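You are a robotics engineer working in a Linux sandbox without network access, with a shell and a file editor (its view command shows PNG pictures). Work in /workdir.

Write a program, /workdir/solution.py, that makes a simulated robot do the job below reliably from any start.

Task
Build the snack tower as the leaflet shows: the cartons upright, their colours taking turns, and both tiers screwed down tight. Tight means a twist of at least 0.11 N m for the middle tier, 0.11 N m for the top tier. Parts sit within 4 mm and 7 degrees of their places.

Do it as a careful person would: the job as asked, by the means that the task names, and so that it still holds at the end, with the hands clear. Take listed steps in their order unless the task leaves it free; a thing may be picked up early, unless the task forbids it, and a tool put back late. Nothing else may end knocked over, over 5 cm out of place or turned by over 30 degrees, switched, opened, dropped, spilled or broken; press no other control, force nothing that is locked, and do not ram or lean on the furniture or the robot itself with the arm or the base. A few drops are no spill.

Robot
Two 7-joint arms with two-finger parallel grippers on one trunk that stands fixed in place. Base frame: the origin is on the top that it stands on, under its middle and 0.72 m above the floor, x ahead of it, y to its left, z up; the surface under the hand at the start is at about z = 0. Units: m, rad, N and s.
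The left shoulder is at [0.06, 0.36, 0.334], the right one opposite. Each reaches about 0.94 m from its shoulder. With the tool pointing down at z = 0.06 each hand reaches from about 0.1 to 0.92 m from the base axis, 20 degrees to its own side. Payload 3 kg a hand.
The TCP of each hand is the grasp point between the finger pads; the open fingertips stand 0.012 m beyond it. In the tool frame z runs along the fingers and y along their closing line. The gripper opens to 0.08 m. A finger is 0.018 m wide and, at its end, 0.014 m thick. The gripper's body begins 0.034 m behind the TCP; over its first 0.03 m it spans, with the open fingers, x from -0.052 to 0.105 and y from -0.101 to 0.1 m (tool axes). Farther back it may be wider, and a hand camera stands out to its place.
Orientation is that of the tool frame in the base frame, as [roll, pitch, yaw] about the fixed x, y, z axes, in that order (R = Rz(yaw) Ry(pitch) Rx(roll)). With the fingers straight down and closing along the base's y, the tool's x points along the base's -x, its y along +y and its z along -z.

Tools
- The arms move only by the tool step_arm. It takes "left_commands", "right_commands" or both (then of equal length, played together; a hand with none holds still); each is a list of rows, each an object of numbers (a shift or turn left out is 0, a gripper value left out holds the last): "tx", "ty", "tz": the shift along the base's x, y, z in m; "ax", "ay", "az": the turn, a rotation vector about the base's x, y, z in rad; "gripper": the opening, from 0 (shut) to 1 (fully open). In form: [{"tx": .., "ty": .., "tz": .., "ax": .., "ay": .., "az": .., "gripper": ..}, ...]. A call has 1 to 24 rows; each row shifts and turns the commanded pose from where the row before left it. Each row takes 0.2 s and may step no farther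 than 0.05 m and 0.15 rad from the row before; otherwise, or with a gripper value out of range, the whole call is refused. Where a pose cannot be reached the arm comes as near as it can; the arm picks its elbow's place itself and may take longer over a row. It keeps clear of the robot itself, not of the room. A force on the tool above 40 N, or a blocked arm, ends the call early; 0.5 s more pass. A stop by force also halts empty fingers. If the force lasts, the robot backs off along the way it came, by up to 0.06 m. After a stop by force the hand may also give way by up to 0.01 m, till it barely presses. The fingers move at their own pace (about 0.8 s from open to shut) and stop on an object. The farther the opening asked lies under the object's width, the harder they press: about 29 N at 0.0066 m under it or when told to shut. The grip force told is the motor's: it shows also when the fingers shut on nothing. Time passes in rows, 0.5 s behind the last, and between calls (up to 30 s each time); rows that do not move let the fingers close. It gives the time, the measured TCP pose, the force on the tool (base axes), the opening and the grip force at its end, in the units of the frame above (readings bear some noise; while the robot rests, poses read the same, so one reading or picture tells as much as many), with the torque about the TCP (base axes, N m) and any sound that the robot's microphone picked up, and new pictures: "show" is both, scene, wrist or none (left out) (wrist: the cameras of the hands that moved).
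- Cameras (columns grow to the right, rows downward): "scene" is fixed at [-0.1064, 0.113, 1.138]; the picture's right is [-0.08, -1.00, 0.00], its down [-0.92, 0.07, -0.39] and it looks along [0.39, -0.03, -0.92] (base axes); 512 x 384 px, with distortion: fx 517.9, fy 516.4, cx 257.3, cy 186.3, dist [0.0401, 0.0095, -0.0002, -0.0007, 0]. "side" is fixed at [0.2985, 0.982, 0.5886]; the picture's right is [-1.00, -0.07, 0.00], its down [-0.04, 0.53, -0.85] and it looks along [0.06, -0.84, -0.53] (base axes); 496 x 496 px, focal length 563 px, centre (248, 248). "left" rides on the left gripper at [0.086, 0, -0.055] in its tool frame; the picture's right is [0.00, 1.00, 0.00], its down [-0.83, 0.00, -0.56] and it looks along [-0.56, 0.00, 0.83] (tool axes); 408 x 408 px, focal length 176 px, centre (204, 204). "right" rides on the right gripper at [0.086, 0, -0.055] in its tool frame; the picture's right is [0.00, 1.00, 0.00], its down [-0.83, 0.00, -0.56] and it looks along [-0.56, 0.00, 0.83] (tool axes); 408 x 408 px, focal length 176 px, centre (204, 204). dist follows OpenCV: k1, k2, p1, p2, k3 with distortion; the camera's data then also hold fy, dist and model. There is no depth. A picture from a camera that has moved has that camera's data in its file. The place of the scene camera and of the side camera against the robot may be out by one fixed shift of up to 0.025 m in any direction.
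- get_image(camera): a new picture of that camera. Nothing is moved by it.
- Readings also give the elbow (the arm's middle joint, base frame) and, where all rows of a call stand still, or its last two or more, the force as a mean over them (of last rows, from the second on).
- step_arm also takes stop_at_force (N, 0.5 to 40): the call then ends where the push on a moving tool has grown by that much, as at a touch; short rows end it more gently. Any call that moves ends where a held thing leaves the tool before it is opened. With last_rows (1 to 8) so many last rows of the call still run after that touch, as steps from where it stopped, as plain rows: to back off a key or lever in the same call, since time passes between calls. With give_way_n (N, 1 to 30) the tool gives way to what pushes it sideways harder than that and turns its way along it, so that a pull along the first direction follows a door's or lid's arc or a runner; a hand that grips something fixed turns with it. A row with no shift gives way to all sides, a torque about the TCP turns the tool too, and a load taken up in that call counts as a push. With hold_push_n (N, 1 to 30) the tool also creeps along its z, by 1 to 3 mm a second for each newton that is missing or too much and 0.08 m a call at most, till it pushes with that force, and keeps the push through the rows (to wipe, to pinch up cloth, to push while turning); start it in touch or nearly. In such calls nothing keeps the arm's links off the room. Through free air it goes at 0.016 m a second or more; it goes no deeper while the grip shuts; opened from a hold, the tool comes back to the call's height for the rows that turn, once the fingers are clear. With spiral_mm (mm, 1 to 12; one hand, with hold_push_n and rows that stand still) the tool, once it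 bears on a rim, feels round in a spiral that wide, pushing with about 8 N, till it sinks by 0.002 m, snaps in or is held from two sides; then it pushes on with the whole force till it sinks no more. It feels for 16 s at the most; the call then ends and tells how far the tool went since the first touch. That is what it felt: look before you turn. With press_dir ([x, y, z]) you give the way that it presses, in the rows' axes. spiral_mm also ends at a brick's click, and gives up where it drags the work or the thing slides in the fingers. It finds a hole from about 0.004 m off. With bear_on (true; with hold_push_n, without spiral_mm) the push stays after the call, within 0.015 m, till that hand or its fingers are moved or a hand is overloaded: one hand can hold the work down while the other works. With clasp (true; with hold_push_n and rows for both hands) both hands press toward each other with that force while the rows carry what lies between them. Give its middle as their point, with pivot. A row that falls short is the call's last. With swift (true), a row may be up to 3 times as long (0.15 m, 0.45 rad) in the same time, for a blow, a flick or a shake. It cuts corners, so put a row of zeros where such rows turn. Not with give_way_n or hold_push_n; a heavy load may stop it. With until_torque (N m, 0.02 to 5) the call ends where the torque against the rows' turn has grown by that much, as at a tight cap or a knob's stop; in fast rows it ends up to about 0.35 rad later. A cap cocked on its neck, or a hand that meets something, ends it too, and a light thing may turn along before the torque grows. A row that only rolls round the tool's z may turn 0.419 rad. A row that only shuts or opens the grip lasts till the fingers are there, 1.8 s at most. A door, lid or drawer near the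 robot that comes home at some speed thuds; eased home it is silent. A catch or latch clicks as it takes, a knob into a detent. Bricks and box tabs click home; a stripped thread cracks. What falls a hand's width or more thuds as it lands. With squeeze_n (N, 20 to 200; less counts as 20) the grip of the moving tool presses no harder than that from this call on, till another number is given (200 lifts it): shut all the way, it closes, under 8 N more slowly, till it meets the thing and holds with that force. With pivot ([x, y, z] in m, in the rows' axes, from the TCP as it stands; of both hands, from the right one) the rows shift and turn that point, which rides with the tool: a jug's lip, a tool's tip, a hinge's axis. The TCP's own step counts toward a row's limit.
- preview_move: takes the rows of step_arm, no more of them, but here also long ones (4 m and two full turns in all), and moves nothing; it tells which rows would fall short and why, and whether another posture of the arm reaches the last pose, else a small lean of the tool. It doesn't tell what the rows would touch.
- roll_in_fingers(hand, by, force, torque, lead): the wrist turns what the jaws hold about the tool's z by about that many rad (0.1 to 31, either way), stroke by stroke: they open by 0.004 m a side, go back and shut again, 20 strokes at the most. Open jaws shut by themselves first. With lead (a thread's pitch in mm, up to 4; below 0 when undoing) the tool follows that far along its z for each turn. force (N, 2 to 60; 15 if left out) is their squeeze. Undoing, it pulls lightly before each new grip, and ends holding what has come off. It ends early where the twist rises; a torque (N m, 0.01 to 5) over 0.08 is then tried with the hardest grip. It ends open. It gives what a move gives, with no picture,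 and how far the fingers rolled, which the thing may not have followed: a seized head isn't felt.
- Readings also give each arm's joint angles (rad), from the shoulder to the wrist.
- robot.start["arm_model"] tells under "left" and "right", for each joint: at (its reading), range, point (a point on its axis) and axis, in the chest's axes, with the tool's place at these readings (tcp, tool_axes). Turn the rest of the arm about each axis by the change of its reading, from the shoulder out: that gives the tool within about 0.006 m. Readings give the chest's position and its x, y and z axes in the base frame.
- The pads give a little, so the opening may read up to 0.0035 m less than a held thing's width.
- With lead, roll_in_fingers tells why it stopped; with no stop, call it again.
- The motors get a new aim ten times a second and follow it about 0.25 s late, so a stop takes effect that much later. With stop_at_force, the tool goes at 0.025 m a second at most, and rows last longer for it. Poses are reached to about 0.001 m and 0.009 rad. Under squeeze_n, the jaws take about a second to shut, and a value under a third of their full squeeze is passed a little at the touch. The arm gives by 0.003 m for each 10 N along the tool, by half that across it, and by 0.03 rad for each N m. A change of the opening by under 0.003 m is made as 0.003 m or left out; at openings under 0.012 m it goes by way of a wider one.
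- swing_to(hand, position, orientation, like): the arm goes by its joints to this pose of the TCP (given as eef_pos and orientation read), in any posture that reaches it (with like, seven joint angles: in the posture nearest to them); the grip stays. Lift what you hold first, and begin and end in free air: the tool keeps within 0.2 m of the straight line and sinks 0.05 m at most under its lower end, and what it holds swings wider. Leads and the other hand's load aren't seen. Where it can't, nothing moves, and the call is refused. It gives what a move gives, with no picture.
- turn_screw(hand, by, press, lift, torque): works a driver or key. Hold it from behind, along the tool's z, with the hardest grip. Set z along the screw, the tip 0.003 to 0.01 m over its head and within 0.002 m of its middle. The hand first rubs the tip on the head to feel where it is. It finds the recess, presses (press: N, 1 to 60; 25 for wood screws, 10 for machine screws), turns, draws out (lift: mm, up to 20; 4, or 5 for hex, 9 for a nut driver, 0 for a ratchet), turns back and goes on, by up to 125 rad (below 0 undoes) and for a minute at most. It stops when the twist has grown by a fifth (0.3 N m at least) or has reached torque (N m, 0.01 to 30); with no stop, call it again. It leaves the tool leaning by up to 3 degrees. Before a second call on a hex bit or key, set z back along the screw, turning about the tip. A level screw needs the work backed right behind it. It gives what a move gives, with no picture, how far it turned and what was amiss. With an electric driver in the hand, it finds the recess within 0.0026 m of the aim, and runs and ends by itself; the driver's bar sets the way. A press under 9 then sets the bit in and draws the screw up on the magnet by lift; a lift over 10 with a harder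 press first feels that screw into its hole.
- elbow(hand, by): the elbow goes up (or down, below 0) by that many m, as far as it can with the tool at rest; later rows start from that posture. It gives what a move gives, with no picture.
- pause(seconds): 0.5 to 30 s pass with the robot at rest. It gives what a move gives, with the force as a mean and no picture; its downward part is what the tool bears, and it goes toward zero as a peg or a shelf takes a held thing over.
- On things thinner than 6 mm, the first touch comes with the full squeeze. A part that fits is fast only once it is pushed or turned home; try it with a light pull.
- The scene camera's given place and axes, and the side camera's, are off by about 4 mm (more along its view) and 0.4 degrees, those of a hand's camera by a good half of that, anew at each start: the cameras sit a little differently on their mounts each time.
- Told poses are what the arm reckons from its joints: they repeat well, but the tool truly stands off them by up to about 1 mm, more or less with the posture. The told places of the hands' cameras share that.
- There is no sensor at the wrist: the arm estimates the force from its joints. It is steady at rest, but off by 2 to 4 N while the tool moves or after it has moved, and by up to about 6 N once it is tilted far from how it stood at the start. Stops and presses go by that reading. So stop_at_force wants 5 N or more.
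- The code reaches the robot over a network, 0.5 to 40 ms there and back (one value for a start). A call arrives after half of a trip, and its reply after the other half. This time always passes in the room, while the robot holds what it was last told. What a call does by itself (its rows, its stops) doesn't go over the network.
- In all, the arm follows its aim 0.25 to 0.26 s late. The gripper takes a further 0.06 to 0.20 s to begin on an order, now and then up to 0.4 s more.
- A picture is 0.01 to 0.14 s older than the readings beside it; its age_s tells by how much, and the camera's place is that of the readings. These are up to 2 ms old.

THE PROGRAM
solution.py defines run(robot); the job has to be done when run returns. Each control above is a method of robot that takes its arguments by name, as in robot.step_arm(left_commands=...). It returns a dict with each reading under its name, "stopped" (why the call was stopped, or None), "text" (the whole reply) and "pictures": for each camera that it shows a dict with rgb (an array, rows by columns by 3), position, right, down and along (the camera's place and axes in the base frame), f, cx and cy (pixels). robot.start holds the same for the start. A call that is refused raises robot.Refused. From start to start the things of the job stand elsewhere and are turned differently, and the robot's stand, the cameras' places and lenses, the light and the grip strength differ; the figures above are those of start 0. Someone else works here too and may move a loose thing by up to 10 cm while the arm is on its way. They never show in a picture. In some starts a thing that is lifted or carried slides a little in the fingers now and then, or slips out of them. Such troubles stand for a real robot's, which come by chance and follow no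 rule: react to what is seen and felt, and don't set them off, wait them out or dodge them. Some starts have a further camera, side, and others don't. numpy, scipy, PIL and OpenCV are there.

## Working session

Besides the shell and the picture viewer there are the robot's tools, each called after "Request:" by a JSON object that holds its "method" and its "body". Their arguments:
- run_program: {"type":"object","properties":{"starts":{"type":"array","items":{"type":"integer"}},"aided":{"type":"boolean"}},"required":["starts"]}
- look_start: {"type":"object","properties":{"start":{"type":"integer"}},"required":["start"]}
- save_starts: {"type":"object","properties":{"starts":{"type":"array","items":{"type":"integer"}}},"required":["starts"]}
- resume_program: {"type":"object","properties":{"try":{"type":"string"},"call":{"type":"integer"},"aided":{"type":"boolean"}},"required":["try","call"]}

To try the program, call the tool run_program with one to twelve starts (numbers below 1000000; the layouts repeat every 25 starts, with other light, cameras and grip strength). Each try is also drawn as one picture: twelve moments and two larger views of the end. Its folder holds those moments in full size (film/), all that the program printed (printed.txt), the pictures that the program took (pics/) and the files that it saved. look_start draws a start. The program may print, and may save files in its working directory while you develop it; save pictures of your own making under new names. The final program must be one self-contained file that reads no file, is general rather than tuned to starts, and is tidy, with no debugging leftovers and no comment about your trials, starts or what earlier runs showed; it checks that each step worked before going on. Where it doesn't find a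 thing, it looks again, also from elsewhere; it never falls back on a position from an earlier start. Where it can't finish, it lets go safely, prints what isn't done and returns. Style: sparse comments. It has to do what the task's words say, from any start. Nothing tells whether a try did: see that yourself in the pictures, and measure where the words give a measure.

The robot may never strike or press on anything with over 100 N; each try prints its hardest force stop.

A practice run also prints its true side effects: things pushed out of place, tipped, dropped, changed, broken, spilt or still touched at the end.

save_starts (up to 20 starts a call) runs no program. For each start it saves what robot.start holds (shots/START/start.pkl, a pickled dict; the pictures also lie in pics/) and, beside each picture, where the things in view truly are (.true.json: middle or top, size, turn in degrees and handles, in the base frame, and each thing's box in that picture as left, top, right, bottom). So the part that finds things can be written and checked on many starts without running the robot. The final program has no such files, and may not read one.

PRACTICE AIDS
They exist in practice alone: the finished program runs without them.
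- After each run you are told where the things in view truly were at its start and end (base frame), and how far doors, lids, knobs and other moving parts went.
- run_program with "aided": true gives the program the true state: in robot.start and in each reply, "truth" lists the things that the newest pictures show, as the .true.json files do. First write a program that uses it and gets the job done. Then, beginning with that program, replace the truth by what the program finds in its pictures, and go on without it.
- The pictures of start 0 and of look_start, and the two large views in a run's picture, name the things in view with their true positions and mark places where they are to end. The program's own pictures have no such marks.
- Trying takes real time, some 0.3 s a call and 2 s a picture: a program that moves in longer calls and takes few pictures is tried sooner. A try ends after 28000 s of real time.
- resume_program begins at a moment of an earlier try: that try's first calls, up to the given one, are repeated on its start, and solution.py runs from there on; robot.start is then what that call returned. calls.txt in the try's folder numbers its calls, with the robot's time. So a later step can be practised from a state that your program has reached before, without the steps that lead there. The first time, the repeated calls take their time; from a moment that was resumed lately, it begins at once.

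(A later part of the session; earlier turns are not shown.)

```bash
cd /workdir && cat src/s8_robot.py src/s9_job.py
```

```text
# ---------------------------------------------------------------- driving the robot

class Setback(Exception):
    """A step went otherwise than planned; the job goes on from what is seen next."""


class Refusal(Setback):
    """A move could not be begun."""


class Arms:
    def __init__(self, robot):
        self.robot, self.reading = robot, dict(robot.start)
        self.bias = {hand: np.zeros(6) for hand in HANDS}
        self.skew = {hand: np.eye(4) for hand in HANDS}

    def call(self, name, **arguments):
        try:
            reply = getattr(self.robot, name)(**arguments)
        except self.robot.Refused as refusal:
            raise Refusal(f'{name} was refused: {refusal}') from None
        self.reading.update(reply)
        return reply.get('stopped')

    def play(self, hand, rows, **options):
        return self.call('step_arm', **{f'{hand}_commands': rows}, **options)

    def q(self, hand):
        return np.array(self.reading[f'{hand}_joint angles'])

    def width(self, hand):
        return self.reading[f'{hand}_width']

    def told(self, hand):
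        roll, pitch, yaw = self.reading[f'{hand}_orientation']
        return at(*self.reading[f'{hand}_eef_pos']) @ rz(yaw) @ ry(pitch) @ rx(roll)

    def tool(self, hand):
        """The tool's pose as its camera's data have it."""
        return nudged(self.told(hand), self.bias[hand])

    def picture(self, hand):
        self.call('get_image', camera=hand)
        picture, other = self.reading['pictures'][hand], OTHER[hand]
        blockers = join(moved(grown(hand_solids(self.width(hand))[:6], 0.002), self.tool(hand)), *FOOT.values(),
                        arm_solids(other, self.q(other)[None], hand_solids(self.width(other)))[0])
        view = View(picture, blockers, self.skew[hand])
        self.bias[hand] = offset(view.tool, self.told(hand))
        return picture, view

    def step(self, goals, shift, spin=0.1, **options):
        """Straight moves of one hand or both in rows of at most that size; tells why they stopped, if they did."""
        ways = {hand: offset(goal, self.tool(hand)) for hand, goal in goals.items()}
        count = max(int(max(norm(way[:3]) / shift, norm(way[3:]) / spin)) + 1 for way in ways.values())
        for left in range(count, 0, -24):
            rows = {f'{hand}_commands': [row(way / count)] * min(left, 24) for hand, way in ways.items()}
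            if stopped := self.call('step_arm', **rows, **options):
                return stopped
        return None

    def feel(self, hand, start, goal, force=6.0):
        """Gets onto the line between two poses and creeps along it till its end or a touch; gives the way left."""
        way, direction = offset(goal, self.tool(hand)), unit(pos(goal - start))
        along = np.r_[direction * (way[:3] @ direction), 0, 0, 0]
        count = int(np.clip(norm(along) / 0.0028 + 1, 1, 22))
        rows = [row((way - along) / 2)] * 2 + [row(along / count)] * count
        self.play(hand, rows, stop_at_force=force)
        return pos(goal - self.tool(hand)) @ direction

    def grip(self, hand, width, squeeze=20):
        if width == 0 or abs(width - self.width(hand)) > 0.001:
            self.play(hand, [{'gripper': float(np.clip(width / 0.08, 0, 1))}], squeeze_n=squeeze)

    def swing(self, hand, q):
        """Goes to a posture by the joints, in pieces that stay near a straight line and that the robot accepts."""
        start = self.q(hand)
        path = pos(tool_at(hand, np.linspace(start, q, 13)))
        bulge, sag = norm(path - np.linspace(path[0], path[-1], 13)).max(), path[::12, 2].min() - path[:, 2].min()
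        if bulge < 0.15 and sag < 0.035:
            with contextlib.suppress(Refusal):
                return self.swing_at_once(hand, q)
        if np.abs(q - start).max() < 0.25:
            return self.arrive(hand, tool_at(hand, q), self.step({hand: tool_at(hand, q)}, 0.012))
        self.swing(hand, (start + q) / 2)
        return self.swing(hand, q)

    def swing_at_once(self, hand, q):
        T = nudged(tool_at(hand, q), -self.bias[hand])
        angles = np.array([np.arctan2(T[2, 1], T[2, 2]), -np.arcsin(np.clip(T[2, 0], -1, 1)), heading(T)])
        stopped = self.call('swing_to', hand=hand, position=pos(T).tolist(), orientation=angles.tolist(), like=q.tolist())
        self.arrive(hand, tool_at(hand, q), stopped)

    def arrive(self, hand, T, stopped):
        if stopped or norm(pos(T - self.tool(hand))) > 0.01:
            raise Setback(f'a swing fell short: {stopped}')


def row(step):
    return dict(zip(('tx', 'ty', 'tz', 'ax', 'ay', 'az'), map(float, step)))


# ---------------------------------------------------------------- the job

# Places over the table (x, y, z, yaw and tilt in degrees) from which both hands take their first look.
SURVEY = {'left': [(0.36, 0.52, 0.25, -25, 15), (0.48, 0.45, 0.27, -100, 15), (0.46, 0.27, 0.27, -170, 8),
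                   (0.38, 0.33, 0.25, -85, 25), (0.32, 0.17, 0.25, 0, 17), (0.45, 0.10, 0.27, 70, 17)],
          'right': [(0.33, -0.02, 0.25, 20, 15), (0.46, -0.10, 0.27, 95, 15), (0.45, -0.22, 0.27, 165, 5),
                    (0.42, -0.28, 0.27, 90, 0), (0.39, -0.30, 0.25, 5, 17), (0.36, -0.31, 0.23, -60, 25)]}
# How freely things other than cartons turn about the tool's axes between the pads.
SWAY = {'hoop': (0.05, 0.08, 0.03), 'middle': (0.02, 0.1, 0.2), 'top': (0.02, 0.1, 0.2)}
# The hoop's way over the cartons, far side first: its middle's shift from the hand, its rise and its dip.
HOOKING = ((0.016, 0.03, 12), (0.016, 0, 12), (0.004, 0, 12), (0, 0, 5), (0, -0.006, 3))
THREAD_TURN, TWIST = 6 * np.pi, 0.3
SLIPPED = 'left the tool'
MOST_MOVES = 150
NAMES = {**{kind: f'{kind} carton' for kind in CARTONS}, **{kind: f'{kind} tier (screwed tight)' for kind in TIERS}}


class Job:
    def __init__(self, robot):
        self.arms, self.scene = Arms(robot), Scene()
        self.hand, self.aim = 'left', None
        self.held = self.hold = self.settled_hold = self.grasp = None
        self.misses = 0

    # Moving

    def carried(self, hand):
        load = moved(self.held.shape.solids, self.hold) if self.held and hand == self.hand else join()
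        return join(hand_at(np.eye(4), self.arms.width(hand)), load)

    def route(self, hand, q):
        space = Space(hand, self.scene.obstacles(self.held), self.arms.q(OTHER[hand]))
        if space.room(self.arms.q(hand)[None], self.carried(hand))[0] < 0.002:
            self.arms.step({hand: raised(self.arms.tool(hand), 0.04)}, 0.01)
        way = space.route(self.arms.q(hand), q, self.carried(hand))
        if way is None:
            raise Refusal('no free way')
        for via in way:
            self.arms.swing(hand, via)

    def park(self, hand):
        q = self.arms.q(hand)
        if np.abs(q - PARKED)[:6].max() > 0.15:
            self.route(hand, np.r_[PARKED[:6], np.clip(q[6], -1.8, 0.3)])

    def travel(self, hand, q):
        self.park(OTHER[hand])
        self.hand = hand
        self.route(hand, q)

    def swing_near(self, visit, T):
        path = follow(self.hand, visit.q, T)
        if path is None:
            raise Setback('out of reach')
        self.arms.swing(self.hand, path[-1])

    def let_go(self, visit):
        self.arms.grip(self.hand, visit.opening)
        self.held = None
        self.arms.step({self.hand: self.arms.tool(self.hand) @ visit.back}, 0.012)
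        self.arms.swing(self.hand, np.r_[visit.empty_hover[:6], visit.empty_hover[6] + self.arms.q(self.hand)[6] - visit.q[6]]
                        if visit.kind in TIERS else visit.empty_hover)

    # Looking

    def survey(self):
        shots = {hand: [] for hand in HANDS}
        for places in zip(*SURVEY.values()):
            goals = [at(x, y, z) @ rz(yaw * DEG) @ ry(tilt * DEG) @ DOWN for x, y, z, yaw, tilt in places]
            self.arms.step(dict(zip(SURVEY, goals)), 0.08, 0.25, swift=True)
            for hand in HANDS:
                shots[hand].append(self.arms.picture(hand))
        views = {hand: [view for _, view in shots[hand]] for hand in HANDS}
        every = views['left'] + views['right']
        for hand in HANDS:
            self.calibrate(hand, camera_skew([picture for picture, _ in shots[hand]], self.arms.width(hand)), views[hand])
        self.scene.find_missing(every)
        small = [thing for thing in self.scene.things if thing.shape.radius < 0.15]
        for hand in HANDS * 2:
            self.calibrate(hand, inv(MOUNT) @ camera_twist(small, views[hand]) @ MOUNT @ self.arms.skew[hand], views[hand])
        for thing in small:
            if not thing.seated:
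                self.scene.refine(thing)
        self.scene.things = [thing for thing in self.scene.things if thing.quality > 0.55 or thing not in small]
        self.scene.find_missing(every)
        with contextlib.suppress(Setback):
            self.park('right')
            self.search(every, 4)

    def calibrate(self, hand, skew, views):
        self.arms.skew[hand] = skew
        for view in views:
            view.T = view.tool @ MOUNT @ skew

    def look(self, target=None, hand=None):
        """Takes a picture, checks the scene against it and measures the held thing and a target."""
        view = self.arms.picture(hand or self.hand)[1]
        if self.held:
            self.held.T = self.arms.tool(self.hand) @ self.hold
            if self.held.kind != 'lollipop':
                self.measure_hold(view)
                view.blockers = join(view.blockers, grown(self.held.solids, 0.002))
        if target:
            self.scene.refine(target, view)
        self.scene.check(view, self.held, target)
        return view

    def look_at(self, points, weights, views):
        hands = [self.hand] if self.held else [self.hand, OTHER[self.hand]]
        options = outlooks(self.scene.obstacles(self.held), {hand: self.carried(hand) for hand in hands}, points, weights, views)
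        for hand, q in itertools.islice(options, 4):
            with contextlib.suppress(Refusal):
                self.travel(hand, q)
                break
        return self.look()

    def search(self, views, most):
        """Looks from ever other places, first where things were last, till none is missing."""
        scene = self.scene
        table = np.stack(mesh(np.arange(0.12, 0.66, 0.06), scene.left_edge() - np.arange(0.03, TABLE_WIDTH, 0.06), [0.02]), 1)
        for _ in range(most):
            if not scene.missing():
                break
            lost = np.array([pos(raised(thing.T, 0.01)) for thing in scene.things if thing.doubted]).reshape(-1, 3)
            near = np.exp(-0.5 * (norm((table[:, None] - lost)[..., :2]) / 0.08) ** 2).sum(1)
            views = views + [self.look_at(np.vstack([table, lost]), np.r_[near + 0.01, np.full(len(lost), 5)], views)]
            if len(views) >= 3:
                scene.find_missing(views, self.held)
            if len(lost) and not scene.in_doubt():
                break
        scene.things = [thing for thing in scene.things if not thing.doubted or thing.seated or thing.kind not in STEP_OF]
        for thing in scene.things:
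            thing.doubted = False

    def measure_hold(self, view):
        """Finds how the thing sits in the fingers: as it did, unless the picture clearly shows it slid."""
        def fit(shape, T, shift, spin):
            to_base = np.kron(np.eye(2), axes(view.tool))
            weight = to_base @ spread_of((shift, 0.0005, shift), np.minimum(spin, sway)) @ to_base.T
            return fit_pose(shape, T, [view], others, (6, 4, 2.5, 1.5)[2 * (shift < 0.001):], T, weight) + (shape,)

        def best(fits):
            return max(fits, key=lambda found: found[1])

        thing, others, before = self.held, self.scene.solids(self.held), view.tool @ self.settled_hold
        sway = SWAY.get(thing.kind, (0.01, 0.1, 0.015))
        shapes = [thing.shape]
        if thing.kind == 'hoop':
            shapes = [squashed(thing.shape, inv(self.settled_hold), share) for share in np.linspace(0.68, 1, 21)]
        T, quality, shape = best(fit(shape, before, 0.0007, 0.02) for shape in shapes)
        guesses = [T, view.tool @ self.hold]
        if quality < 0.55:
            x, z, pitch = mesh([-0.006, 0, 0.006], [-0.006, 0, 0.006, 0.012], np.arange(-36, 37, 9) * DEG)
            guesses += list(view.tool @ at(x, 0, z) @ ry(pitch) @ self.settled_hold)
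        slid = best(fit(shape, guess, 0.003, 0.2) for guess in guesses)
        if slid[1] > max(quality + 0.1, 0.4):
            T, quality = slid[:2]
            self.settled_hold = inv(view.tool) @ T
        thing.T, thing.quality = T if quality > 0.25 else before, quality
        self.hold = inv(view.tool) @ thing.T
        if thing.kind == 'hoop' and quality < 0.35:
            self.lose_held()
            raise Setback('the hoop is not in the hand')

    def lose_held(self):
        thing, self.held = self.held, None
        thing.T = placed(thing.T, pos(self.arms.tool(self.hand) @ self.hold) * (1, 1, 0) + 0.02 * UP)
        thing.doubted, thing.views, thing.right_way_up = True, [], 0.0

    # Handling

    def approach(self, thing, visit):
        """Brings the open fingers round a thing, looking twice on the way; gives the pose aimed at."""
        planned, self.aim = thing.T, (visit.hand, visit.tool)

        def aim():
            self.look(thing)
            if self.scene.in_doubt() or differ(thing.T, planned, 0.005, 0.12):
                raise Setback('things are not where they were')
            spin = rz(offset(thing.T, planned)[5] * (thing.kind in CARTONS or thing.kind == 'lollipop'))
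            T = at(*pos(thing.T)) @ spin @ at(*-pos(planned)) @ visit.tool
            if clearance(hand_at(T[None], [visit.opening]), self.scene.obstacles(thing))[0] < 0:
                raise Setback('no room for the fingers')
            return T

        self.travel(visit.hand, visit.empty_hover)
        self.arms.grip(self.hand, visit.opening)
        self.swing_near(visit, aim() @ visit.back)
        T = aim()
        for _ in range(2):
            if self.arms.feel(self.hand, T @ visit.back, T) < 0.003:
                return T
        self.let_go(visit)
        thing.doubted = True
        raise Setback('the fingers met something')

    def close_on(self, thing, visit):
        gap = HOOP_GAP * (thing.kind == 'hoop')
        self.arms.grip(self.hand, gap, squeeze=200 if gap else 20)
        if not -0.005 < self.arms.width(self.hand) - max(visit.grasp['width'], gap) < 0.003 + visit.grasp['spare']:
            thing.doubted, thing.seated = True, False
            self.let_go(visit)
            raise Setback('the grasp missed')

    def pick(self, move):
        thing, visit = move.thing, move.start
        T = self.approach(thing, visit)
        self.close_on(thing, visit)
        tool = self.arms.tool(self.hand)
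        self.held, self.grasp, self.misses = thing, visit.grasp, 0
        self.hold = self.settled_hold = at(*pos(inv(tool) @ T) * (1, 0, 1)) @ inv(visit.grasp['T'])
        if thing.kind == 'hoop':
            tool = dipped(raised(tool, 0.001), tool, thing.T, -CANT)
            self.arms.step({self.hand: tool}, 0.01, 0.03)
        if stopped := self.arms.step({self.hand: raised(tool, visit.lift)}, 0.01):
            raise Setback(stopped)
        self.arms.swing(self.hand, visit.laden_hover)
        self.look()

    def plan_put(self, seat=True):
        grasps = np.array([self.grasp, self.grasp])
        grasps['T'][0], grasps['cost'] = inv(self.hold), (0, 1)
        source = InHand(self.hand, grasps[:2 - differ(self.hold @ self.grasp['T'], np.eye(4), 0.003, 0.1)])
        return seat and self.scene.to_seat(self.held, source, 7) or self.scene.aside(self.held, source)

    def put(self, move):
        thing, visit, step = move.thing, move.end, STEP_OF[move.thing.kind]
        carrier = self.scene.carrier(thing.kind) if move.purpose == 'seat' else None
        planned, self.aim = carrier and carrier.T, (visit.hand, visit.tool)
        trial = rz(2.4 * self.misses)[:3, 0] * 0.0005 * max(self.misses - 1, 0)

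        def aim():
            self.look(carrier)
            goal = carrier.T @ inv(planned) @ visit.T if carrier else visit.T
            if thing.kind not in CARTONS:
                goal = goal @ rz(heading(inv(goal) @ visit.tool @ self.hold))
            if self.scene.in_doubt() or differ(goal @ inv(self.hold), visit.tool, 0.007, 0.17):
                raise Setback('things are not where they were')
            return at(*trial) @ raised(goal, 0.0007) @ inv(self.hold)

        self.travel(self.hand, visit.laden_hover)
        self.swing_near(visit, raised(aim(), visit.lift))
        entry = (step.entry - step.release if carrier else 0) + 0.005
        T = aim()
        if carrier and thing.kind == 'hoop':
            self.hook(T @ self.hold)
        elif not self.arms.step({self.hand: raised(T, entry)}, 0.006):
            self.arms.feel(self.hand, raised(T, entry), T)
        self.look()
        if thing.T[2, 3] - visit.T[2, 3] > 0.0045 or lean(inv(visit.T) @ thing.T) > 0.17:
            self.misses += 1
            if carrier or self.misses < 10:
                self.arms.step({self.hand: raised(T, visit.lift)}, 0.01)
                raise Setback('it did not go in')
        if carrier and thing.kind in TIERS:
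            self.held, thing.seated = None, True
            return self.screw(thing, visit)
        thing.T = raised(placed(thing.T, pos(T @ self.hold)), visit.T[2, 3] - (T @ self.hold)[2, 3] - (step.release if carrier else 0))
        thing.views, thing.times_set_aside = [], thing.times_set_aside + (not carrier)
        thing.T = level(thing.T) if carrier else thing.T
        self.let_go(visit)
        return self.confirm_seat(thing, self.hand) if carrier else self.look(thing)

    def watch(self, visit, shown, hole):
        """Holds a lollipop well above a hole and measures with the other hand's camera how it hangs there."""
        arms, hand, watcher = self.arms, self.hand, OTHER[self.hand]
        arm = arm_solids(hand, np.linspace(visit.q, visit.laden_hover, 3), hand_at(np.eye(4), visit.opening))
        marks = np.vstack([hole + 0.002 * UP, apply(shown @ self.hold, np.outer([-STICK, -0.035, -HEAD], UP))])
        posts = watch_postures(watcher, self.scene.obstacles(self.held), arm, marks)
        if not posts:
            raise Refusal('no place to watch from')
        self.travel(hand, visit.laden_hover)
        arms.grip(watcher, 0.08)
        self.route(watcher, posts[0])
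        backgrounds = [self.look(hand=watcher)]
        if self.scene.in_doubt():
            raise Setback('things are not where they were')
        self.swing_near(visit, raised(shown, 0.012))
        arms.step({hand: shown}, 0.006)
        tool, views = arms.tool(hand), [arms.picture(watcher)[1]]
        self.route(watcher, posts[1])
        arms.call('pause', seconds=0.5)
        views.append(arms.picture(watcher)[1])
        arms.swing(hand, visit.laden_hover)
        backgrounds.append(arms.picture(watcher)[1])
        if not all([centre_on_hole(view, hole) for view in views]):
            self.scene.carrier('lollipop').doubted = True
            raise Setback('the hole is not to be seen')
        found = fit_held_lollipop(tool @ self.hold, views, backgrounds)
        if found.quality < 0.3:
            raise Setback('the stick is not to be seen')
        self.hold = inv(tool) @ found.T

    def plant(self, move):
        arms, hand = self.arms, self.hand
        lollipop, visit, depth = move.thing, move.end, HOLE_DEPTH - STEP_OF['lollipop'].release
        self.aim, self.misses = (hand, visit.tool), self.misses + 1
        self.watch(visit, raised(visit.tool, depth + 0.062), pos(raised(visit.T, depth - STICK)))
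        T = visit.T @ rz(heading(inv(visit.T) @ visit.tool @ self.hold)) @ inv(self.hold)
        if differ(T, visit.tool, 0.007, 0.2):
            raise Setback('it hangs otherwise than thought')
        self.swing_near(visit, raised(T, visit.lift))
        for height in (0.008, 0.005, 0.003):
            arms.step({hand: raised(T, depth + height)}, 0.005, 0.05)
        if arms.feel(hand, raised(T, depth), T) > 0.005:
            arms.step({hand: raised(T, visit.lift)}, 0.008)
            raise Setback('the stick did not go in')
        lollipop.T, lollipop.views = raised(T @ self.hold, depth - HOLE_DEPTH), []
        self.let_go(visit)
        self.confirm_seat(lollipop, OTHER[hand])

    def confirm_seat(self, thing, hand):
        """Looks at a thing that was let go over its seat; the hoop, and what isn't seen there, is sought afresh."""
        if thing.kind != 'hoop':
            self.look(thing, hand)
            if not thing.doubted:
                self.scene.try_seat(thing)
        if not thing.seated:
            thing.doubted, thing.views = True, []

    def hook(self, goal):
        far = unit(pos(goal - goal @ inv(self.hold)) * (1, 1, 0))
        for shift, rise, dip in HOOKING:
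            T = at(*shift * far + rise * UP) @ dipped(goal, goal @ inv(self.hold), goal, dip * DEG) @ inv(self.hold)
            stopped = self.arms.step({self.hand: T}, 0.005, 0.05, stop_at_force=8)
            if stopped and SLIPPED not in stopped:
                break

    def screw(self, tier, visit):
        """Turns a gripped tier down in strokes till it resists with the full twist."""
        arms, hand, sense = self.arms, self.hand, SENSE[self.hand][6]
        first, last = np.sort(np.array([LOWEST[6], HIGHEST[6]]) * sense) + (0.3, -0.3)
        down, holds = pos(self.scene.carrier(tier.kind).T @ STEP_OF[tier.kind].seats[0] @ visit.grasp['T']), 0
        for _ in range(14):
            if last - arms.q(hand)[6] * sense < 0.5:
                tool, back = arms.tool(hand), (arms.q(hand)[6] * sense - first) // (np.pi / 6) * np.pi / 6
                arms.grip(hand, visit.grasp['width'] + 0.014)
                arms.play(hand, [{'az': back / 13}] * 13)
                arms.step({hand: at(*down[:2], tool[2, 3]) @ rz(heading(tool @ DOWN) + back) @ DOWN}, 0.01)
                self.close_on(tier, visit)
            before, brisk = arms.q(hand)[6] * sense, tier.turned < THREAD_TURN - 2.5
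            arc = min(last - before, THREAD_TURN - 2 - tier.turned if brisk else 2.4)
            count = int(arc / (0.4 if brisk else 0.11)) + 1
            stopped = arms.play(hand, [{'az': -arc / count}] * count, hold_push_n=4, until_torque=TWIST)
            tier.turned += arms.q(hand)[6] * sense - before
            holds = holds + 1 if 'torque' in str(stopped) else 0
            if holds == 2:
                tier.tight = tier.turned > THREAD_TURN - 4 or arms.tool(hand)[2, 3] < down[2] + 0.0015
                if tier.tight:
                    break
                # Resistance before the thread's end: ease the tier back so that it rights itself.
                arms.play(hand, [{'az': 0.1}] * 3)
                holds = 0
        self.let_go(visit)
        self.scene.settle_tier(tier, arms.picture(hand)[1])

    def tighten(self, move):
        self.approach(move.thing, move.start)
        self.close_on(move.thing, move.start)
        self.screw(move.thing, move.start)

    def push(self, move):
        T = self.approach(move.thing, move.start)
        way = pos(move.end.T - move.start.T)
        left = self.arms.feel(self.hand, T, at(*way + 0.004 * unit(way)) @ T, 10)
        move.thing.T, move.thing.doubted = at(*way - left * unit(way)) @ move.thing.T, True
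        self.arms.step({self.hand: at(*-0.004 * unit(way)) @ self.arms.tool(self.hand)}, 0.01)
        self.let_go(move.end if left < norm(way) / 2 else move.start)

    def roll(self, move):
        T, way = self.approach(move.thing, move.start), pos(move.end.T - move.start.T)
        self.arms.feel(self.hand, T, raised(T, -0.006))
        self.arms.play(self.hand, [{'tz': -0.0015}] + [row(way / 12)] * 12, stop_at_force=20)
        move.thing.T, move.thing.doubted = at(*way / 2) @ move.thing.T, True
        self.arms.step({self.hand: raised(self.arms.tool(self.hand), 0.006)}, 0.003)
        self.let_go(move.end)

    def set_down(self):
        """Lowers the held thing, however it hangs, till it touches, if possible at a free spot, and lets go."""
        arms, hand = self.arms, self.hand
        tools = at(*self.scene.free_spots(self.held)[0][0] + 0.2 * UP) @ around(8) @ DOWN @ at(*-pos(self.hold)[:2])
        options = np.concatenate([postures(hand, T)[:1] for T in tools])
        with contextlib.suppress(Setback):
            self.travel(hand, min(options, key=awkwardness, default=arms.q(hand)))
        tool = arms.tool(hand)
        arms.feel(hand, tool, raised(tool, 0.025 - tool[2, 3]))
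        arms.grip(hand, arms.width(hand) + 0.015)
        self.lose_held()
        arms.step({hand: tool}, 0.02)

    def advance(self):
        """Does the next piece of work; tells whether there was any that could be done."""
        scene = self.scene
        if scene.in_doubt():
            self.search([], 9)
            return True
        if self.held:
            move = self.plan_put(seat=self.misses < 7)
            if not move:
                self.set_down()
            elif (move.purpose, move.thing.kind) == ('seat', 'lollipop'):
                self.plant(move)
            else:
                self.put(move)
            return True
        if not (scene.due() and scene.of('base')):
            self.search([], 14)
        move = scene.due() and scene.of('base') and scene.next_move()
        if move:
            {'push': self.push, 'roll': self.roll, 'tighten': self.tighten}.get(move.purpose, self.pick)(move)
        return bool(move)

    def build(self):
        scene, stalls = self.scene, 0
        self.survey()
        for _ in range(MOST_MOVES):
            if stalls > 3 or not (scene.step() or scene.in_doubt()):
                break
            try:
                if not self.advance():
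                    stalls += 1
                    scene.start_afresh()
            except Setback as setback:
                scene.mishaps += [self.aim] if self.aim else []
                if self.held and (SLIPPED in str(setback) or self.arms.width(self.hand) < self.grasp['width'] - 0.008):
                    self.lose_held()

    def finish(self):
        with contextlib.suppress(Setback):
            if self.held:
                self.set_down()
        for hand in (self.hand, OTHER[self.hand]):
            with contextlib.suppress(Setback):
                self.park(hand)
        left = [f'{self.scene.undone(kind)} x {NAMES.get(kind, kind)}' for kind in STEP_OF if self.scene.undone(kind)]
        print('Not done: ' + ', '.join(left) if left else 'The snack tower is built.')


def run(robot):
    job = Job(robot)
    try:
        job.build()
    except Exception as error:
        print(f'The work had to stop: {error!r}')
    job.finish()
```

```bash
cd /workdir && cat src/s6_plan.py
```

```text
# ---------------------------------------------------------------- grasps

# The tool's pose in a thing's frame, the width it holds, how much more it needs to get there, and how poor a hold it is.
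GRASP = np.dtype([('T', float, (4, 4)), ('width', float), ('spare', float), ('cost', float)])
FROM_PAD = DOWN @ at(z=-0.003)
PICK_PLAY, PUT_PLAY, PUSH_PLAY = (0.003, 0.008), (0.0025, 0.0045), (0.004,)
PAD_POINTS = np.stack(mesh(np.linspace(-0.0075, 0.0075, 6), [0], np.linspace(-0.0045, 0.0105, 6)), 1)


def grasp_rows(kind, T, width, cost, spare=0.0):
    rows = np.zeros(len(T), GRASP)
    rows['T'], rows['width'], rows['spare'], rows['cost'] = T, width, spare, cost
    rows = rows[rows['cost'] < 4]
    return rows[clearance(moved(hand_solids(width)[6:], rows['T']), SHAPES[kind].solids) > 0.007]


def carton_grasps(kind):
    found = []
    for frame in (np.eye(4), rz(np.pi / 2), rx(np.pi / 2), rx(-np.pi / 2)):
        half = np.abs(CARTONS[kind] @ axes(frame)) / 2
        if half[1] > 0.03:
            continue
        spots = [h - np.array([0.011, 0.006] if h > 0.015 else [0.006, 0.002]) for h in half[::2]]
        x, z, pitch = mesh(*[np.r_[0, s, -s] for s in spots], np.arange(-180, 180, 10) * DEG)
        local = at(x, 0, z) @ ry(pitch) @ FROM_PAD
        bearing = np.clip((half - np.abs(apply(local, PAD_POINTS))).min(2) / 0.003 + 0.5, 0, 1).mean(1)
        T = frame @ local
        found.append(grasp_rows(kind, T, 2 * half[1], 2 * (1 - bearing) + 9 * (bearing < 0.5) + 15 * np.abs(x)))
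    return np.concatenate(found)


def post_grasps(kind, width, heights):
    z, pitch = mesh(heights, np.arange(-50, 51, 10) * DEG)
    return grasp_rows(kind, at(z=z) @ ry(pitch) @ FROM_PAD, width, np.abs(pitch) + 50 * (z - heights[0]))


def hoop_grasps():
    yaw, pitch, flip = mesh(np.arange(-150, 151, 15) * DEG, np.arange(-30, 31, 15) * DEG, [0, np.pi])
    T = rz(yaw) @ at(0, HOOP_RADIUS, 0.014) @ ry(pitch) @ rz(flip) @ FROM_PAD
    return grasp_rows('hoop', T, 0.002, 4 * np.abs(pitch) + 1.5 * np.abs(np.cos(3 * yaw)) + 0.5 * np.abs(np.sin(yaw)))


def dipped(T, tool, hoop, angle):
    """A pose turned about its own origin so that the hoop's side away from the tool goes down."""
    return nudged(T, np.r_[0, 0, 0, angle * unit(cross(hoop[:3, 2], pos(hoop - tool)))])


def lollipop_grasps(T, ground):
    """By the head or by the stick; fingers that come askew open wider and turn it as they shut."""
    def from_above(spot, lowest):
        yaw, pitch, low = mesh(np.arange(0, 360, 6) * DEG, np.arange(-60, 61, 10) * DEG, lowest)
        rise = 0.009 * (np.cos(pitch) + np.abs(np.sin(pitch))) + low
        G = inv(T) @ at(*spot) @ at(z=rise) @ rz(yaw) @ ry(pitch) @ FROM_PAD
        return G, np.arcsin(np.minimum(np.abs(G[:, 2, 1]), 0.99)), rise

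    G, skew, rise = from_above(pos(T), np.array([0.003, 0.0055, 0.0092]) - HEAD)
    neck = np.maximum((0.009 * np.sin(skew) + 0.004) / np.cos(skew) - HEAD, 0)
    costs = 3 * np.sin(skew) ** 2 + (rise / 0.0055) ** 2 + 9 * (skew > 0.96) + 9 * (rise > 0.0077)
    found = [grasp_rows('lollipop', G, 2 * HEAD, costs, 2 * neck)]
    for along, low in ((0.034, -0.0037), (0.046, -0.0025)):
        spot = pos(T @ at(z=-along))
        G, skew, _ = from_above(spot, [max(low, ground(spot) + 0.0018 - spot[2])])
        found.append(grasp_rows('lollipop', G, 0.0036, 30 * along + skew ** 2 + 9 * (skew > 1.1), 0.02 * np.tan(skew)))
    return np.concatenate(found)


def roller_poses(T, face):
    """Shut fingertips on a lollipop's head: their end or its edge lies in a plane, trailing along that one's x."""
    yaw, tilt = mesh(np.arange(4) * np.pi / 2, np.arange(-45, 46, 15) * DEG)
    across = np.where(np.cos(2 * yaw) > 0, 0.012, 0.009)
    tips = at(*pos(T)) @ face @ at(z=HEAD + 0.0015) @ rx(tilt) @ at(across - 0.019, across * np.sign(tilt))
    return grasp_rows('lollipop', inv(T) @ tips @ rz(yaw) @ DOWN @ at(z=-0.012), 0, 100 * across + np.abs(tilt), -2 * PUSH_PLAY[0])


def pusher_poses(thing, way, ground):
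    """Shut fingers behind a thing, in the form of grasps."""
    leans = np.array([0, 20, -20, 40, -40]) * DEG
    yaw, pitch, roll, high, behind = mesh(np.arange(4) * np.pi / 2, leans, leans, [0.004, 0.0115], [0.014, 0.02, 0.028])
    T = at(*pos(thing.T)) @ way @ at(-extent(thing.solids[:1], way[None, None, :3, 0])[0, 0] - behind)
    T = T @ rz(yaw) @ ry(pitch) @ rx(roll) @ DOWN @ at(z=-0.008)
    corners = np.stack(mesh([-0.009, 0.009], [-0.0145, 0.0145], [0.012]), 1)
    T = raised(T, ground + high - apply(T, corners)[..., 2].min(1))
    touching = clearance(moved(hand_solids(0)[:6], T), thing.solids) < 0.003
    cost = 30 * behind + 60 * high + 0.5 * (np.abs(pitch) + np.abs(roll)) + 9 * touching
    return grasp_rows(thing.kind, inv(thing.T) @ T, 0, cost, -2 * PUSH_PLAY[0])


GRASPS = {kind: carton_grasps(kind) for kind in CARTONS}
GRASPS.update(middle=post_grasps('middle', 0.03, [0.051]), top=post_grasps('top', 0.04, [0.023, 0.028]), hoop=hoop_grasps())


def alike(kind, poses):
    """Poses together with all those in which the thing looks the same."""
    count = {'hoop': 1, 'middle': 12, 'top': 12, 'lollipop': 24}.get(kind, 2)
    return (poses[..., None, :, :] @ around(count)).reshape(-1, 4, 4)


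# ---------------------------------------------------------------- planning

HOVER = 0.09
# The hoop goes out of round in a squeeze, so it is carried canted in a gap between the pads.
HOOP_GAP, CANT = 0.005, 14 * DEG
SHUT_HAND = join(hand_solids(0)[:6], grown(hand_solids(0)[6:], 0.003))


def hand_at(T, width):
    """The hand's solids, with some room to spare round its body, for poses and openings."""
    solids = moved(SHUT_HAND, T)
    spread = (T[..., :3, 1] * np.asarray(width)[..., None] / 2)[..., None, :]
    solids['T'][..., :3, :3, 3] += spread
    solids['T'][..., 3:6, :3, 3] -= spread
    return solids


def room_solids(left_edge):
    return join(block((-1, 1), (-1.5, 1.5), (-0.2, 0)), block((0.705, 1), (-1.5, 1.5), (0, 1.5)), POLE,
                block((-1, 1), (left_edge + 0.015, 1.5), (0, 0.1)), block((-1, 1), (-1.5, left_edge - TABLE_WIDTH), (0, 1.5)))


class Space:
    """What one arm has to keep clear of."""

    def __init__(self, hand, solids, other_q=PARKED):
        self.hand = hand
        self.solids = join(solids, FOOT[OTHER[hand]], grown(arm_solids(OTHER[hand], other_q[None], SHUT_HAND)[0], 0.02))

    def room(self, q, carried, limit=0.02):
        arm = arm_solids(self.hand, q, carried)
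        arm['grow'][:, :len(LINK_BALLS)] += 0.006
        return np.minimum(clearance(arm[:, 8:], self.solids, limit),
                          clearance(arm[:, FIRST_FOREARM_BALL:], FOOT[self.hand], limit))

    def line(self, q, goal, carried):
        """The posture after a straight move to a pose, if the arm can make it without a touch."""
        path = follow(self.hand, q, goal)
        return path[-1] if path is not None and self.room(path[1:], carried, 0.002).min() > 0.0005 else None

    def swings(self, a, b, carried, least):
        q = np.linspace(a, b, int(np.abs((b - a) * [1, 1, 1, 1, 0.5, 0.5, 0.3]).max() / 0.04) + 3)
        return self.room(q[1:-1], carried, least + 0.001).min() >= least

    def hover(self, q, carried):
        """A posture above this one that a single swing joins to it, or None."""
        T = tool_at(self.hand, q)
        for goal in (raised(T, HOVER), raised(T, HOVER / 3) @ at(z=-HOVER)):
            above = eased(self.hand, q, goal)
            if self.swings(q, above, carried, 0.002) and self.room(above[None], carried)[0] > 0.008:
                return above
        return None

    def retreats(self, q):
        T = tool_at(self.hand, q)
        home = unit(pos(SHOULDER[self.hand] - T) * (0.5, 1, 0))
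        shifts = 0.06 * UP, 0.14 * UP, 0.24 * UP, 0.06 * UP + 0.13 * home
        folded = np.r_[q[0], READY[1:6], q[6]], np.r_[q[0], PARKED[1:4], q[4:]], np.r_[PARKED[:4], q[4:]]
        return [eased(self.hand, q, at(*shift) @ T) for shift in shifts] + list(folded)

    def route(self, start, end, carried):
        """Postures to swing through from one to another, or None."""
        room = self.room(np.array([start, end]), carried, 0.023).min()
        least = room - min(0.003, abs(room) / 2)
        if self.swings(start, end, carried, least):
            return [end]
        vias = [self.retreats(q) for q in (start, (start + end) / 2, end)]
        ways = [[start] + [q for q in way if q is not None] + [end] for way in itertools.product(*[[None] + v for v in vias])]
        ways.sort(key=lambda way: (np.abs(np.diff(way, axis=0)).max(1) + 0.5).sum() + 4 * tool_at(self.hand, np.array(way))[:, 2, 3].max())
        for margin in (least, min(least, 0.004)):
            known = {}
            for way in ways:
                for a, b in zip(way, way[1:]):
                    if (id(a), id(b)) not in known:
                        known[id(a), id(b)] = self.swings(a, b, carried, margin)
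                    if not known[id(a), id(b)]:
                        break
                else:
                    return way[1:]
        return None


class Visit:
    """A hand at a thing: the thing's pose, the grasp, the play beside each pad and the arm's postures."""

    def __init__(self, hand, kind, T, grasp, play):
        self.hand, self.kind, self.T, self.grasp = hand, kind, T, grasp
        self.opening = grasp['width'] + grasp['spare'] + 2 * play
        self.tool, self.load = T @ grasp['T'], moved(SHAPES[kind].solids, inv(grasp['T']))
        self.lift = 0.04 if kind == 'lollipop' and lean(T) < 0.3 else 0.026 + 0.15 * lean(T) * (kind == 'hoop')
        backs = np.arange(0.015, 0.051, 0.005)
        free = clearance(moved(block((-0.01, 0.01), (-0.03, 0.03), (-0.03, 0.012)), at(z=-backs)), self.load) > 0.004
        self.back = at(z=-backs[free.argmax() if free.any() else -1])
        self.q = self.empty_hover = self.laden_hover = self.cost = None

    def reach(self, space):
        """Looks for a posture from which the arm can leave, both with the thing and without."""
        T, fingers = self.tool, hand_at(np.eye(4), self.opening)
        options = postures(self.hand, T)[:30]
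        options = options[space.room(options, fingers[6:], 0.003) > 0.001] if len(options) else options
        for _ in range(3):
            if not len(options):
                break
            self.q, options = options[0], options[np.abs(options - options[0]).max(1) > 0.4]
            ends = space.line(self.q, T @ self.back, fingers), space.line(self.q, raised(T, self.lift), fingers)
            if self.kind == 'hoop':
                ends += space.line(self.q, dipped(raised(T, 0.01), T, self.T, -CANT), hand_at(np.eye(4), 0)[6:]),
            if all(end is not None for end in ends):
                self.empty_hover, self.laden_hover = space.hover(ends[0], fingers), space.hover(ends[1], join(fingers, self.load))
                if self.empty_hover is not None and self.laden_hover is not None:
                    return True
        return False


class Station:
    """The costs of holding a thing at some poses, by hand, pose and grasp; checked only as far as needed."""

    def __init__(self, kind, grasps, poses, solids, plays, costs, mishaps):
        self.kind, self.grasps, self.poses, self.plays = kind, grasps, poses, plays
        self.solids = join(solids, *FOOT.values())
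        self.spaces = [Space(hand, solids) for hand in HANDS]
        along = apply(placed(poses, 0), grasps['T'][:, :3, 2])
        tilt = np.arccos(np.clip(-along[..., 2], -1, 1))
        wrist = apply(poses, pos(grasps['T'])) - FLANGE[2, 3] * along
        reach = np.array([norm(wrist - pos(SHOULDER[hand])) for hand in HANDS])
        self.cost = 0.6 * tilt ** 2 + 6 * (reach - 0.48) ** 2 + 8 * np.maximum(0.32 - reach, 0) + costs
        for hand, tool in mishaps:
            away = norm(wrist - pos(tool @ inv(FLANGE))) + norm(apply(poses, pos(grasps['T'] @ MOUNT)) - pos(tool @ MOUNT))
            self.cost[HANDS.index(hand)] += np.exp(-(away / 0.1) ** 2)
        self.cost[(tilt > 95 * DEG) | (reach < 0.16) | (reach > 0.79)] = np.inf
        self.play, self.visits = np.zeros(tilt.shape), {}
        self.best = self.cost.min(1)

    def fit_hand(self, p, g):
        tools, width = self.poses[p] @ self.grasps['T'][g], self.grasps['width'][g] + self.grasps['spare'][g]
        room = np.zeros((len(self.plays), len(p)))
        for k, play in enumerate(self.plays):
            wanted = room[k - 1] >= self.plays[k - 1] if k else np.ones(len(p), bool)
            room[k, wanted] = clearance(hand_at(tools[wanted], width[wanted] + 2 * play), self.solids, min(play, 0.005))
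        self.play[p, g], room = np.array(self.plays)[room.argmax(0)], room.max(0)
        self.cost[:, p, g] += np.where(room < 0.0008, np.inf, 2 * (np.maximum(0.004 - room, 0) / 0.003) ** 2)
        self.best[:, np.unique(g)] = self.cost[:, :, np.unique(g)].min(1)

    def fit_arm(self, h, p, g):
        visit = self.visits[h, p, g] = Visit(HANDS[h], self.kind, self.poses[p], self.grasps[g], self.play[p, g])
        self.cost[h, p, g] += max(awkwardness(visit.q) - 1, 0) if visit.reach(self.spaces[h]) else np.inf
        visit.cost, self.best[h, g] = self.cost[h, p, g], self.cost[h, :, g].min()

    def settled(self, h, g, elsewhere):
        """Checks the most promising visit with this hand and grasp a step further; gives it once it has passed."""
        p = self.cost[h, :, g].argmin()
        if not self.play[p, g]:
            near = np.union1d(np.argsort((self.best + elsewhere).min(0))[:300], [g])
            total = np.where(self.play[:, near] > 0, np.inf, (self.cost[:, :, near] + elsewhere[:, None, near]).min(0))
            total[p, near == g] = -1
            order = np.argsort(total, axis=None)[:min(300, np.isfinite(total).sum())]
            self.fit_hand(order // len(near), near[order % len(near)])
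            return None
        if (h, p, g) not in self.visits:
            self.fit_arm(h, p, g)
        return self.visits[h, p, g] if np.isfinite(self.cost[h, p, g]) else None

    def ban(self, T):
        self.cost[:, (np.abs(self.poses[:, :3, 2:] - T[:3, 2:]) < 0.001).all((1, 2))] = np.inf
        self.best = self.cost.min(1)


class InHand:
    """Stands in for the station of a thing that is held already, and for the visit there."""
    cost = 0.0

    def __init__(self, hand, grasps):
        self.grasps, self.best = grasps, np.where(np.array(HANDS)[:, None] == hand, np.zeros(len(grasps)), np.inf)

    def settled(self, *_):
        return self


Move = namedtuple('Move', 'thing start end cost purpose', defaults=['aside'])


def best_move(thing, source, target, most=np.inf):
    """The cheapest pair of visits that takes a thing from one station to another."""
    move = None
    for count in range(1000):
        total = source.best + target.best + source.grasps['cost']
        h, g = np.unravel_index(total.argmin(), total.shape)
        if not total[h, g] < (move.cost - 0.01 * count if move else most):
            break
        start = source.settled(h, g, target.best + source.grasps['cost'])
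        end = start and target.settled(h, g, source.best + source.grasps['cost'])
        if end and (cost := start.cost + end.cost + source.grasps['cost'][g]) < (move.cost if move else most):
            move = Move(thing, start, end, cost)
    return move


def watch_postures(hand, solids, other_arm, marks):
    """Two postures from which a hand's camera sees some marks, one above the other, closely and from sides well apart."""
    space, fingers, found = Space(hand, join(solids, other_arm.ravel())), hand_at(np.eye(4), 0.08), []
    blockers = join(grown(solids, 0.007 * (solids['grow'] != 0)), other_arm[1, :-11], other_arm[1, -5:])
    far, rise, roll, high = mesh([0.13, 0.16, 0.2], np.array([0, 18]) * DEG, np.arange(8) * np.pi / 4, [0.1, 0.35, 0.6])
    for side in around(18):
        tools = at(*marks[1]) @ side @ ry(np.pi / 2 + rise) @ at(z=-far) @ rz(roll) @ rx(-high) @ inv(MOUNT)
        x, y, z = np.moveaxis(apply(inv(tools @ MOUNT), marks), -1, 0)
        shown = ((np.abs(x) < z) & (-z < y) & (y < np.where(np.abs(x) < 0.3 * z, 0.65, -0.22) * z)).all(1)
        roomy = clearance(moved(fingers, tools), space.solids, 0.03) > 0.022
        costs, options = np.where(shown & roomy, 12 * far + tools[:, 2, 2], np.inf), []
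        for k in [k for k in np.argsort(costs)[:30] if costs[k] < 3]:
            eye = pos(tools[k] @ MOUNT)
            if not blocked(eye, marks, blockers).any():
                options += [(costs[k] + awkwardness(q), q, side[:3, 0]) for q in postures(hand, tools[k])[:1]]
        options.sort(key=lambda option: option[0])
        found += itertools.islice((option for option in options if space.room(option[1][None], fingers, 0.03)[0] > 0.02), 2)
    pairs = [(a[0] + b[0] + 4 * (a[2] @ b[2]) ** 2 + 0.3 * np.abs(a[1] - b[1]).max(), a[1], b[1])
             for a, b in itertools.combinations(found, 2) if abs(a[2] @ b[2]) < 0.8]
    return min(pairs, key=lambda pair: pair[0], default=[0])[1:]


def outlooks(solids, carried, points, weights, views):
    """Hands and postures, best first, whose cameras show most of some weighted points from sides not yet taken."""
    def shown(cameras):
        local = apply(inv(cameras), points)
        x, y, z = np.moveaxis(local, -1, 0)
        return (np.abs(x) < z) & (-z < y) & (y < 0.2 * z) & (norm(local) < 0.38)

    earlier = [(unit(pos(view.T) - points), shown(view.T)) for view in views]
    weights = weights * 0.4 ** sum(seen for _, seen in earlier)
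    centre = points[(np.exp(-(norm(points[:, None] - points) / 0.12) ** 2) @ weights * weights).argmax()]
    yaw, tilt = mesh(np.arange(0, 360, 45) * DEG, np.array([-15, 10, 35]) * DEG)
    options = []
    for eye in centre + np.vstack([0.24 * UP, 0.21 * UP + 0.13 * around(8)[:, :3, 0], 0.19 * UP + 0.21 * around(8)[:, :3, 0]]):
        gains = weights * ~blocked(eye, points, solids, 0.8)
        for direction, seen in earlier:
            gains = gains * np.where(seen, np.clip(norm(unit(eye - points) - direction) / 0.6, 0, 1), 1)
        tools = at(*eye) @ rz(yaw) @ ry(tilt) @ DOWN @ at(*-pos(MOUNT))
        gains = shown(tools @ MOUNT) @ (gains / norm(points - eye)) * np.cos(tilt)
        options += [(gain * liking, hand, T) for gain, T in zip(gains, tools) for hand, liking in zip(carried, (1, 0.6))]
    spaces = {hand: Space(hand, solids) for hand in carried}
    for _, hand, T in sorted(options, key=lambda option: -option[0]):
        q = postures(hand, T)[:1]
        if len(q) and awkwardness(q[0]) < 1.2 and spaces[hand].room(q, carried[hand], 0.04)[0] > 0.03:
            yield hand, q[0]
```

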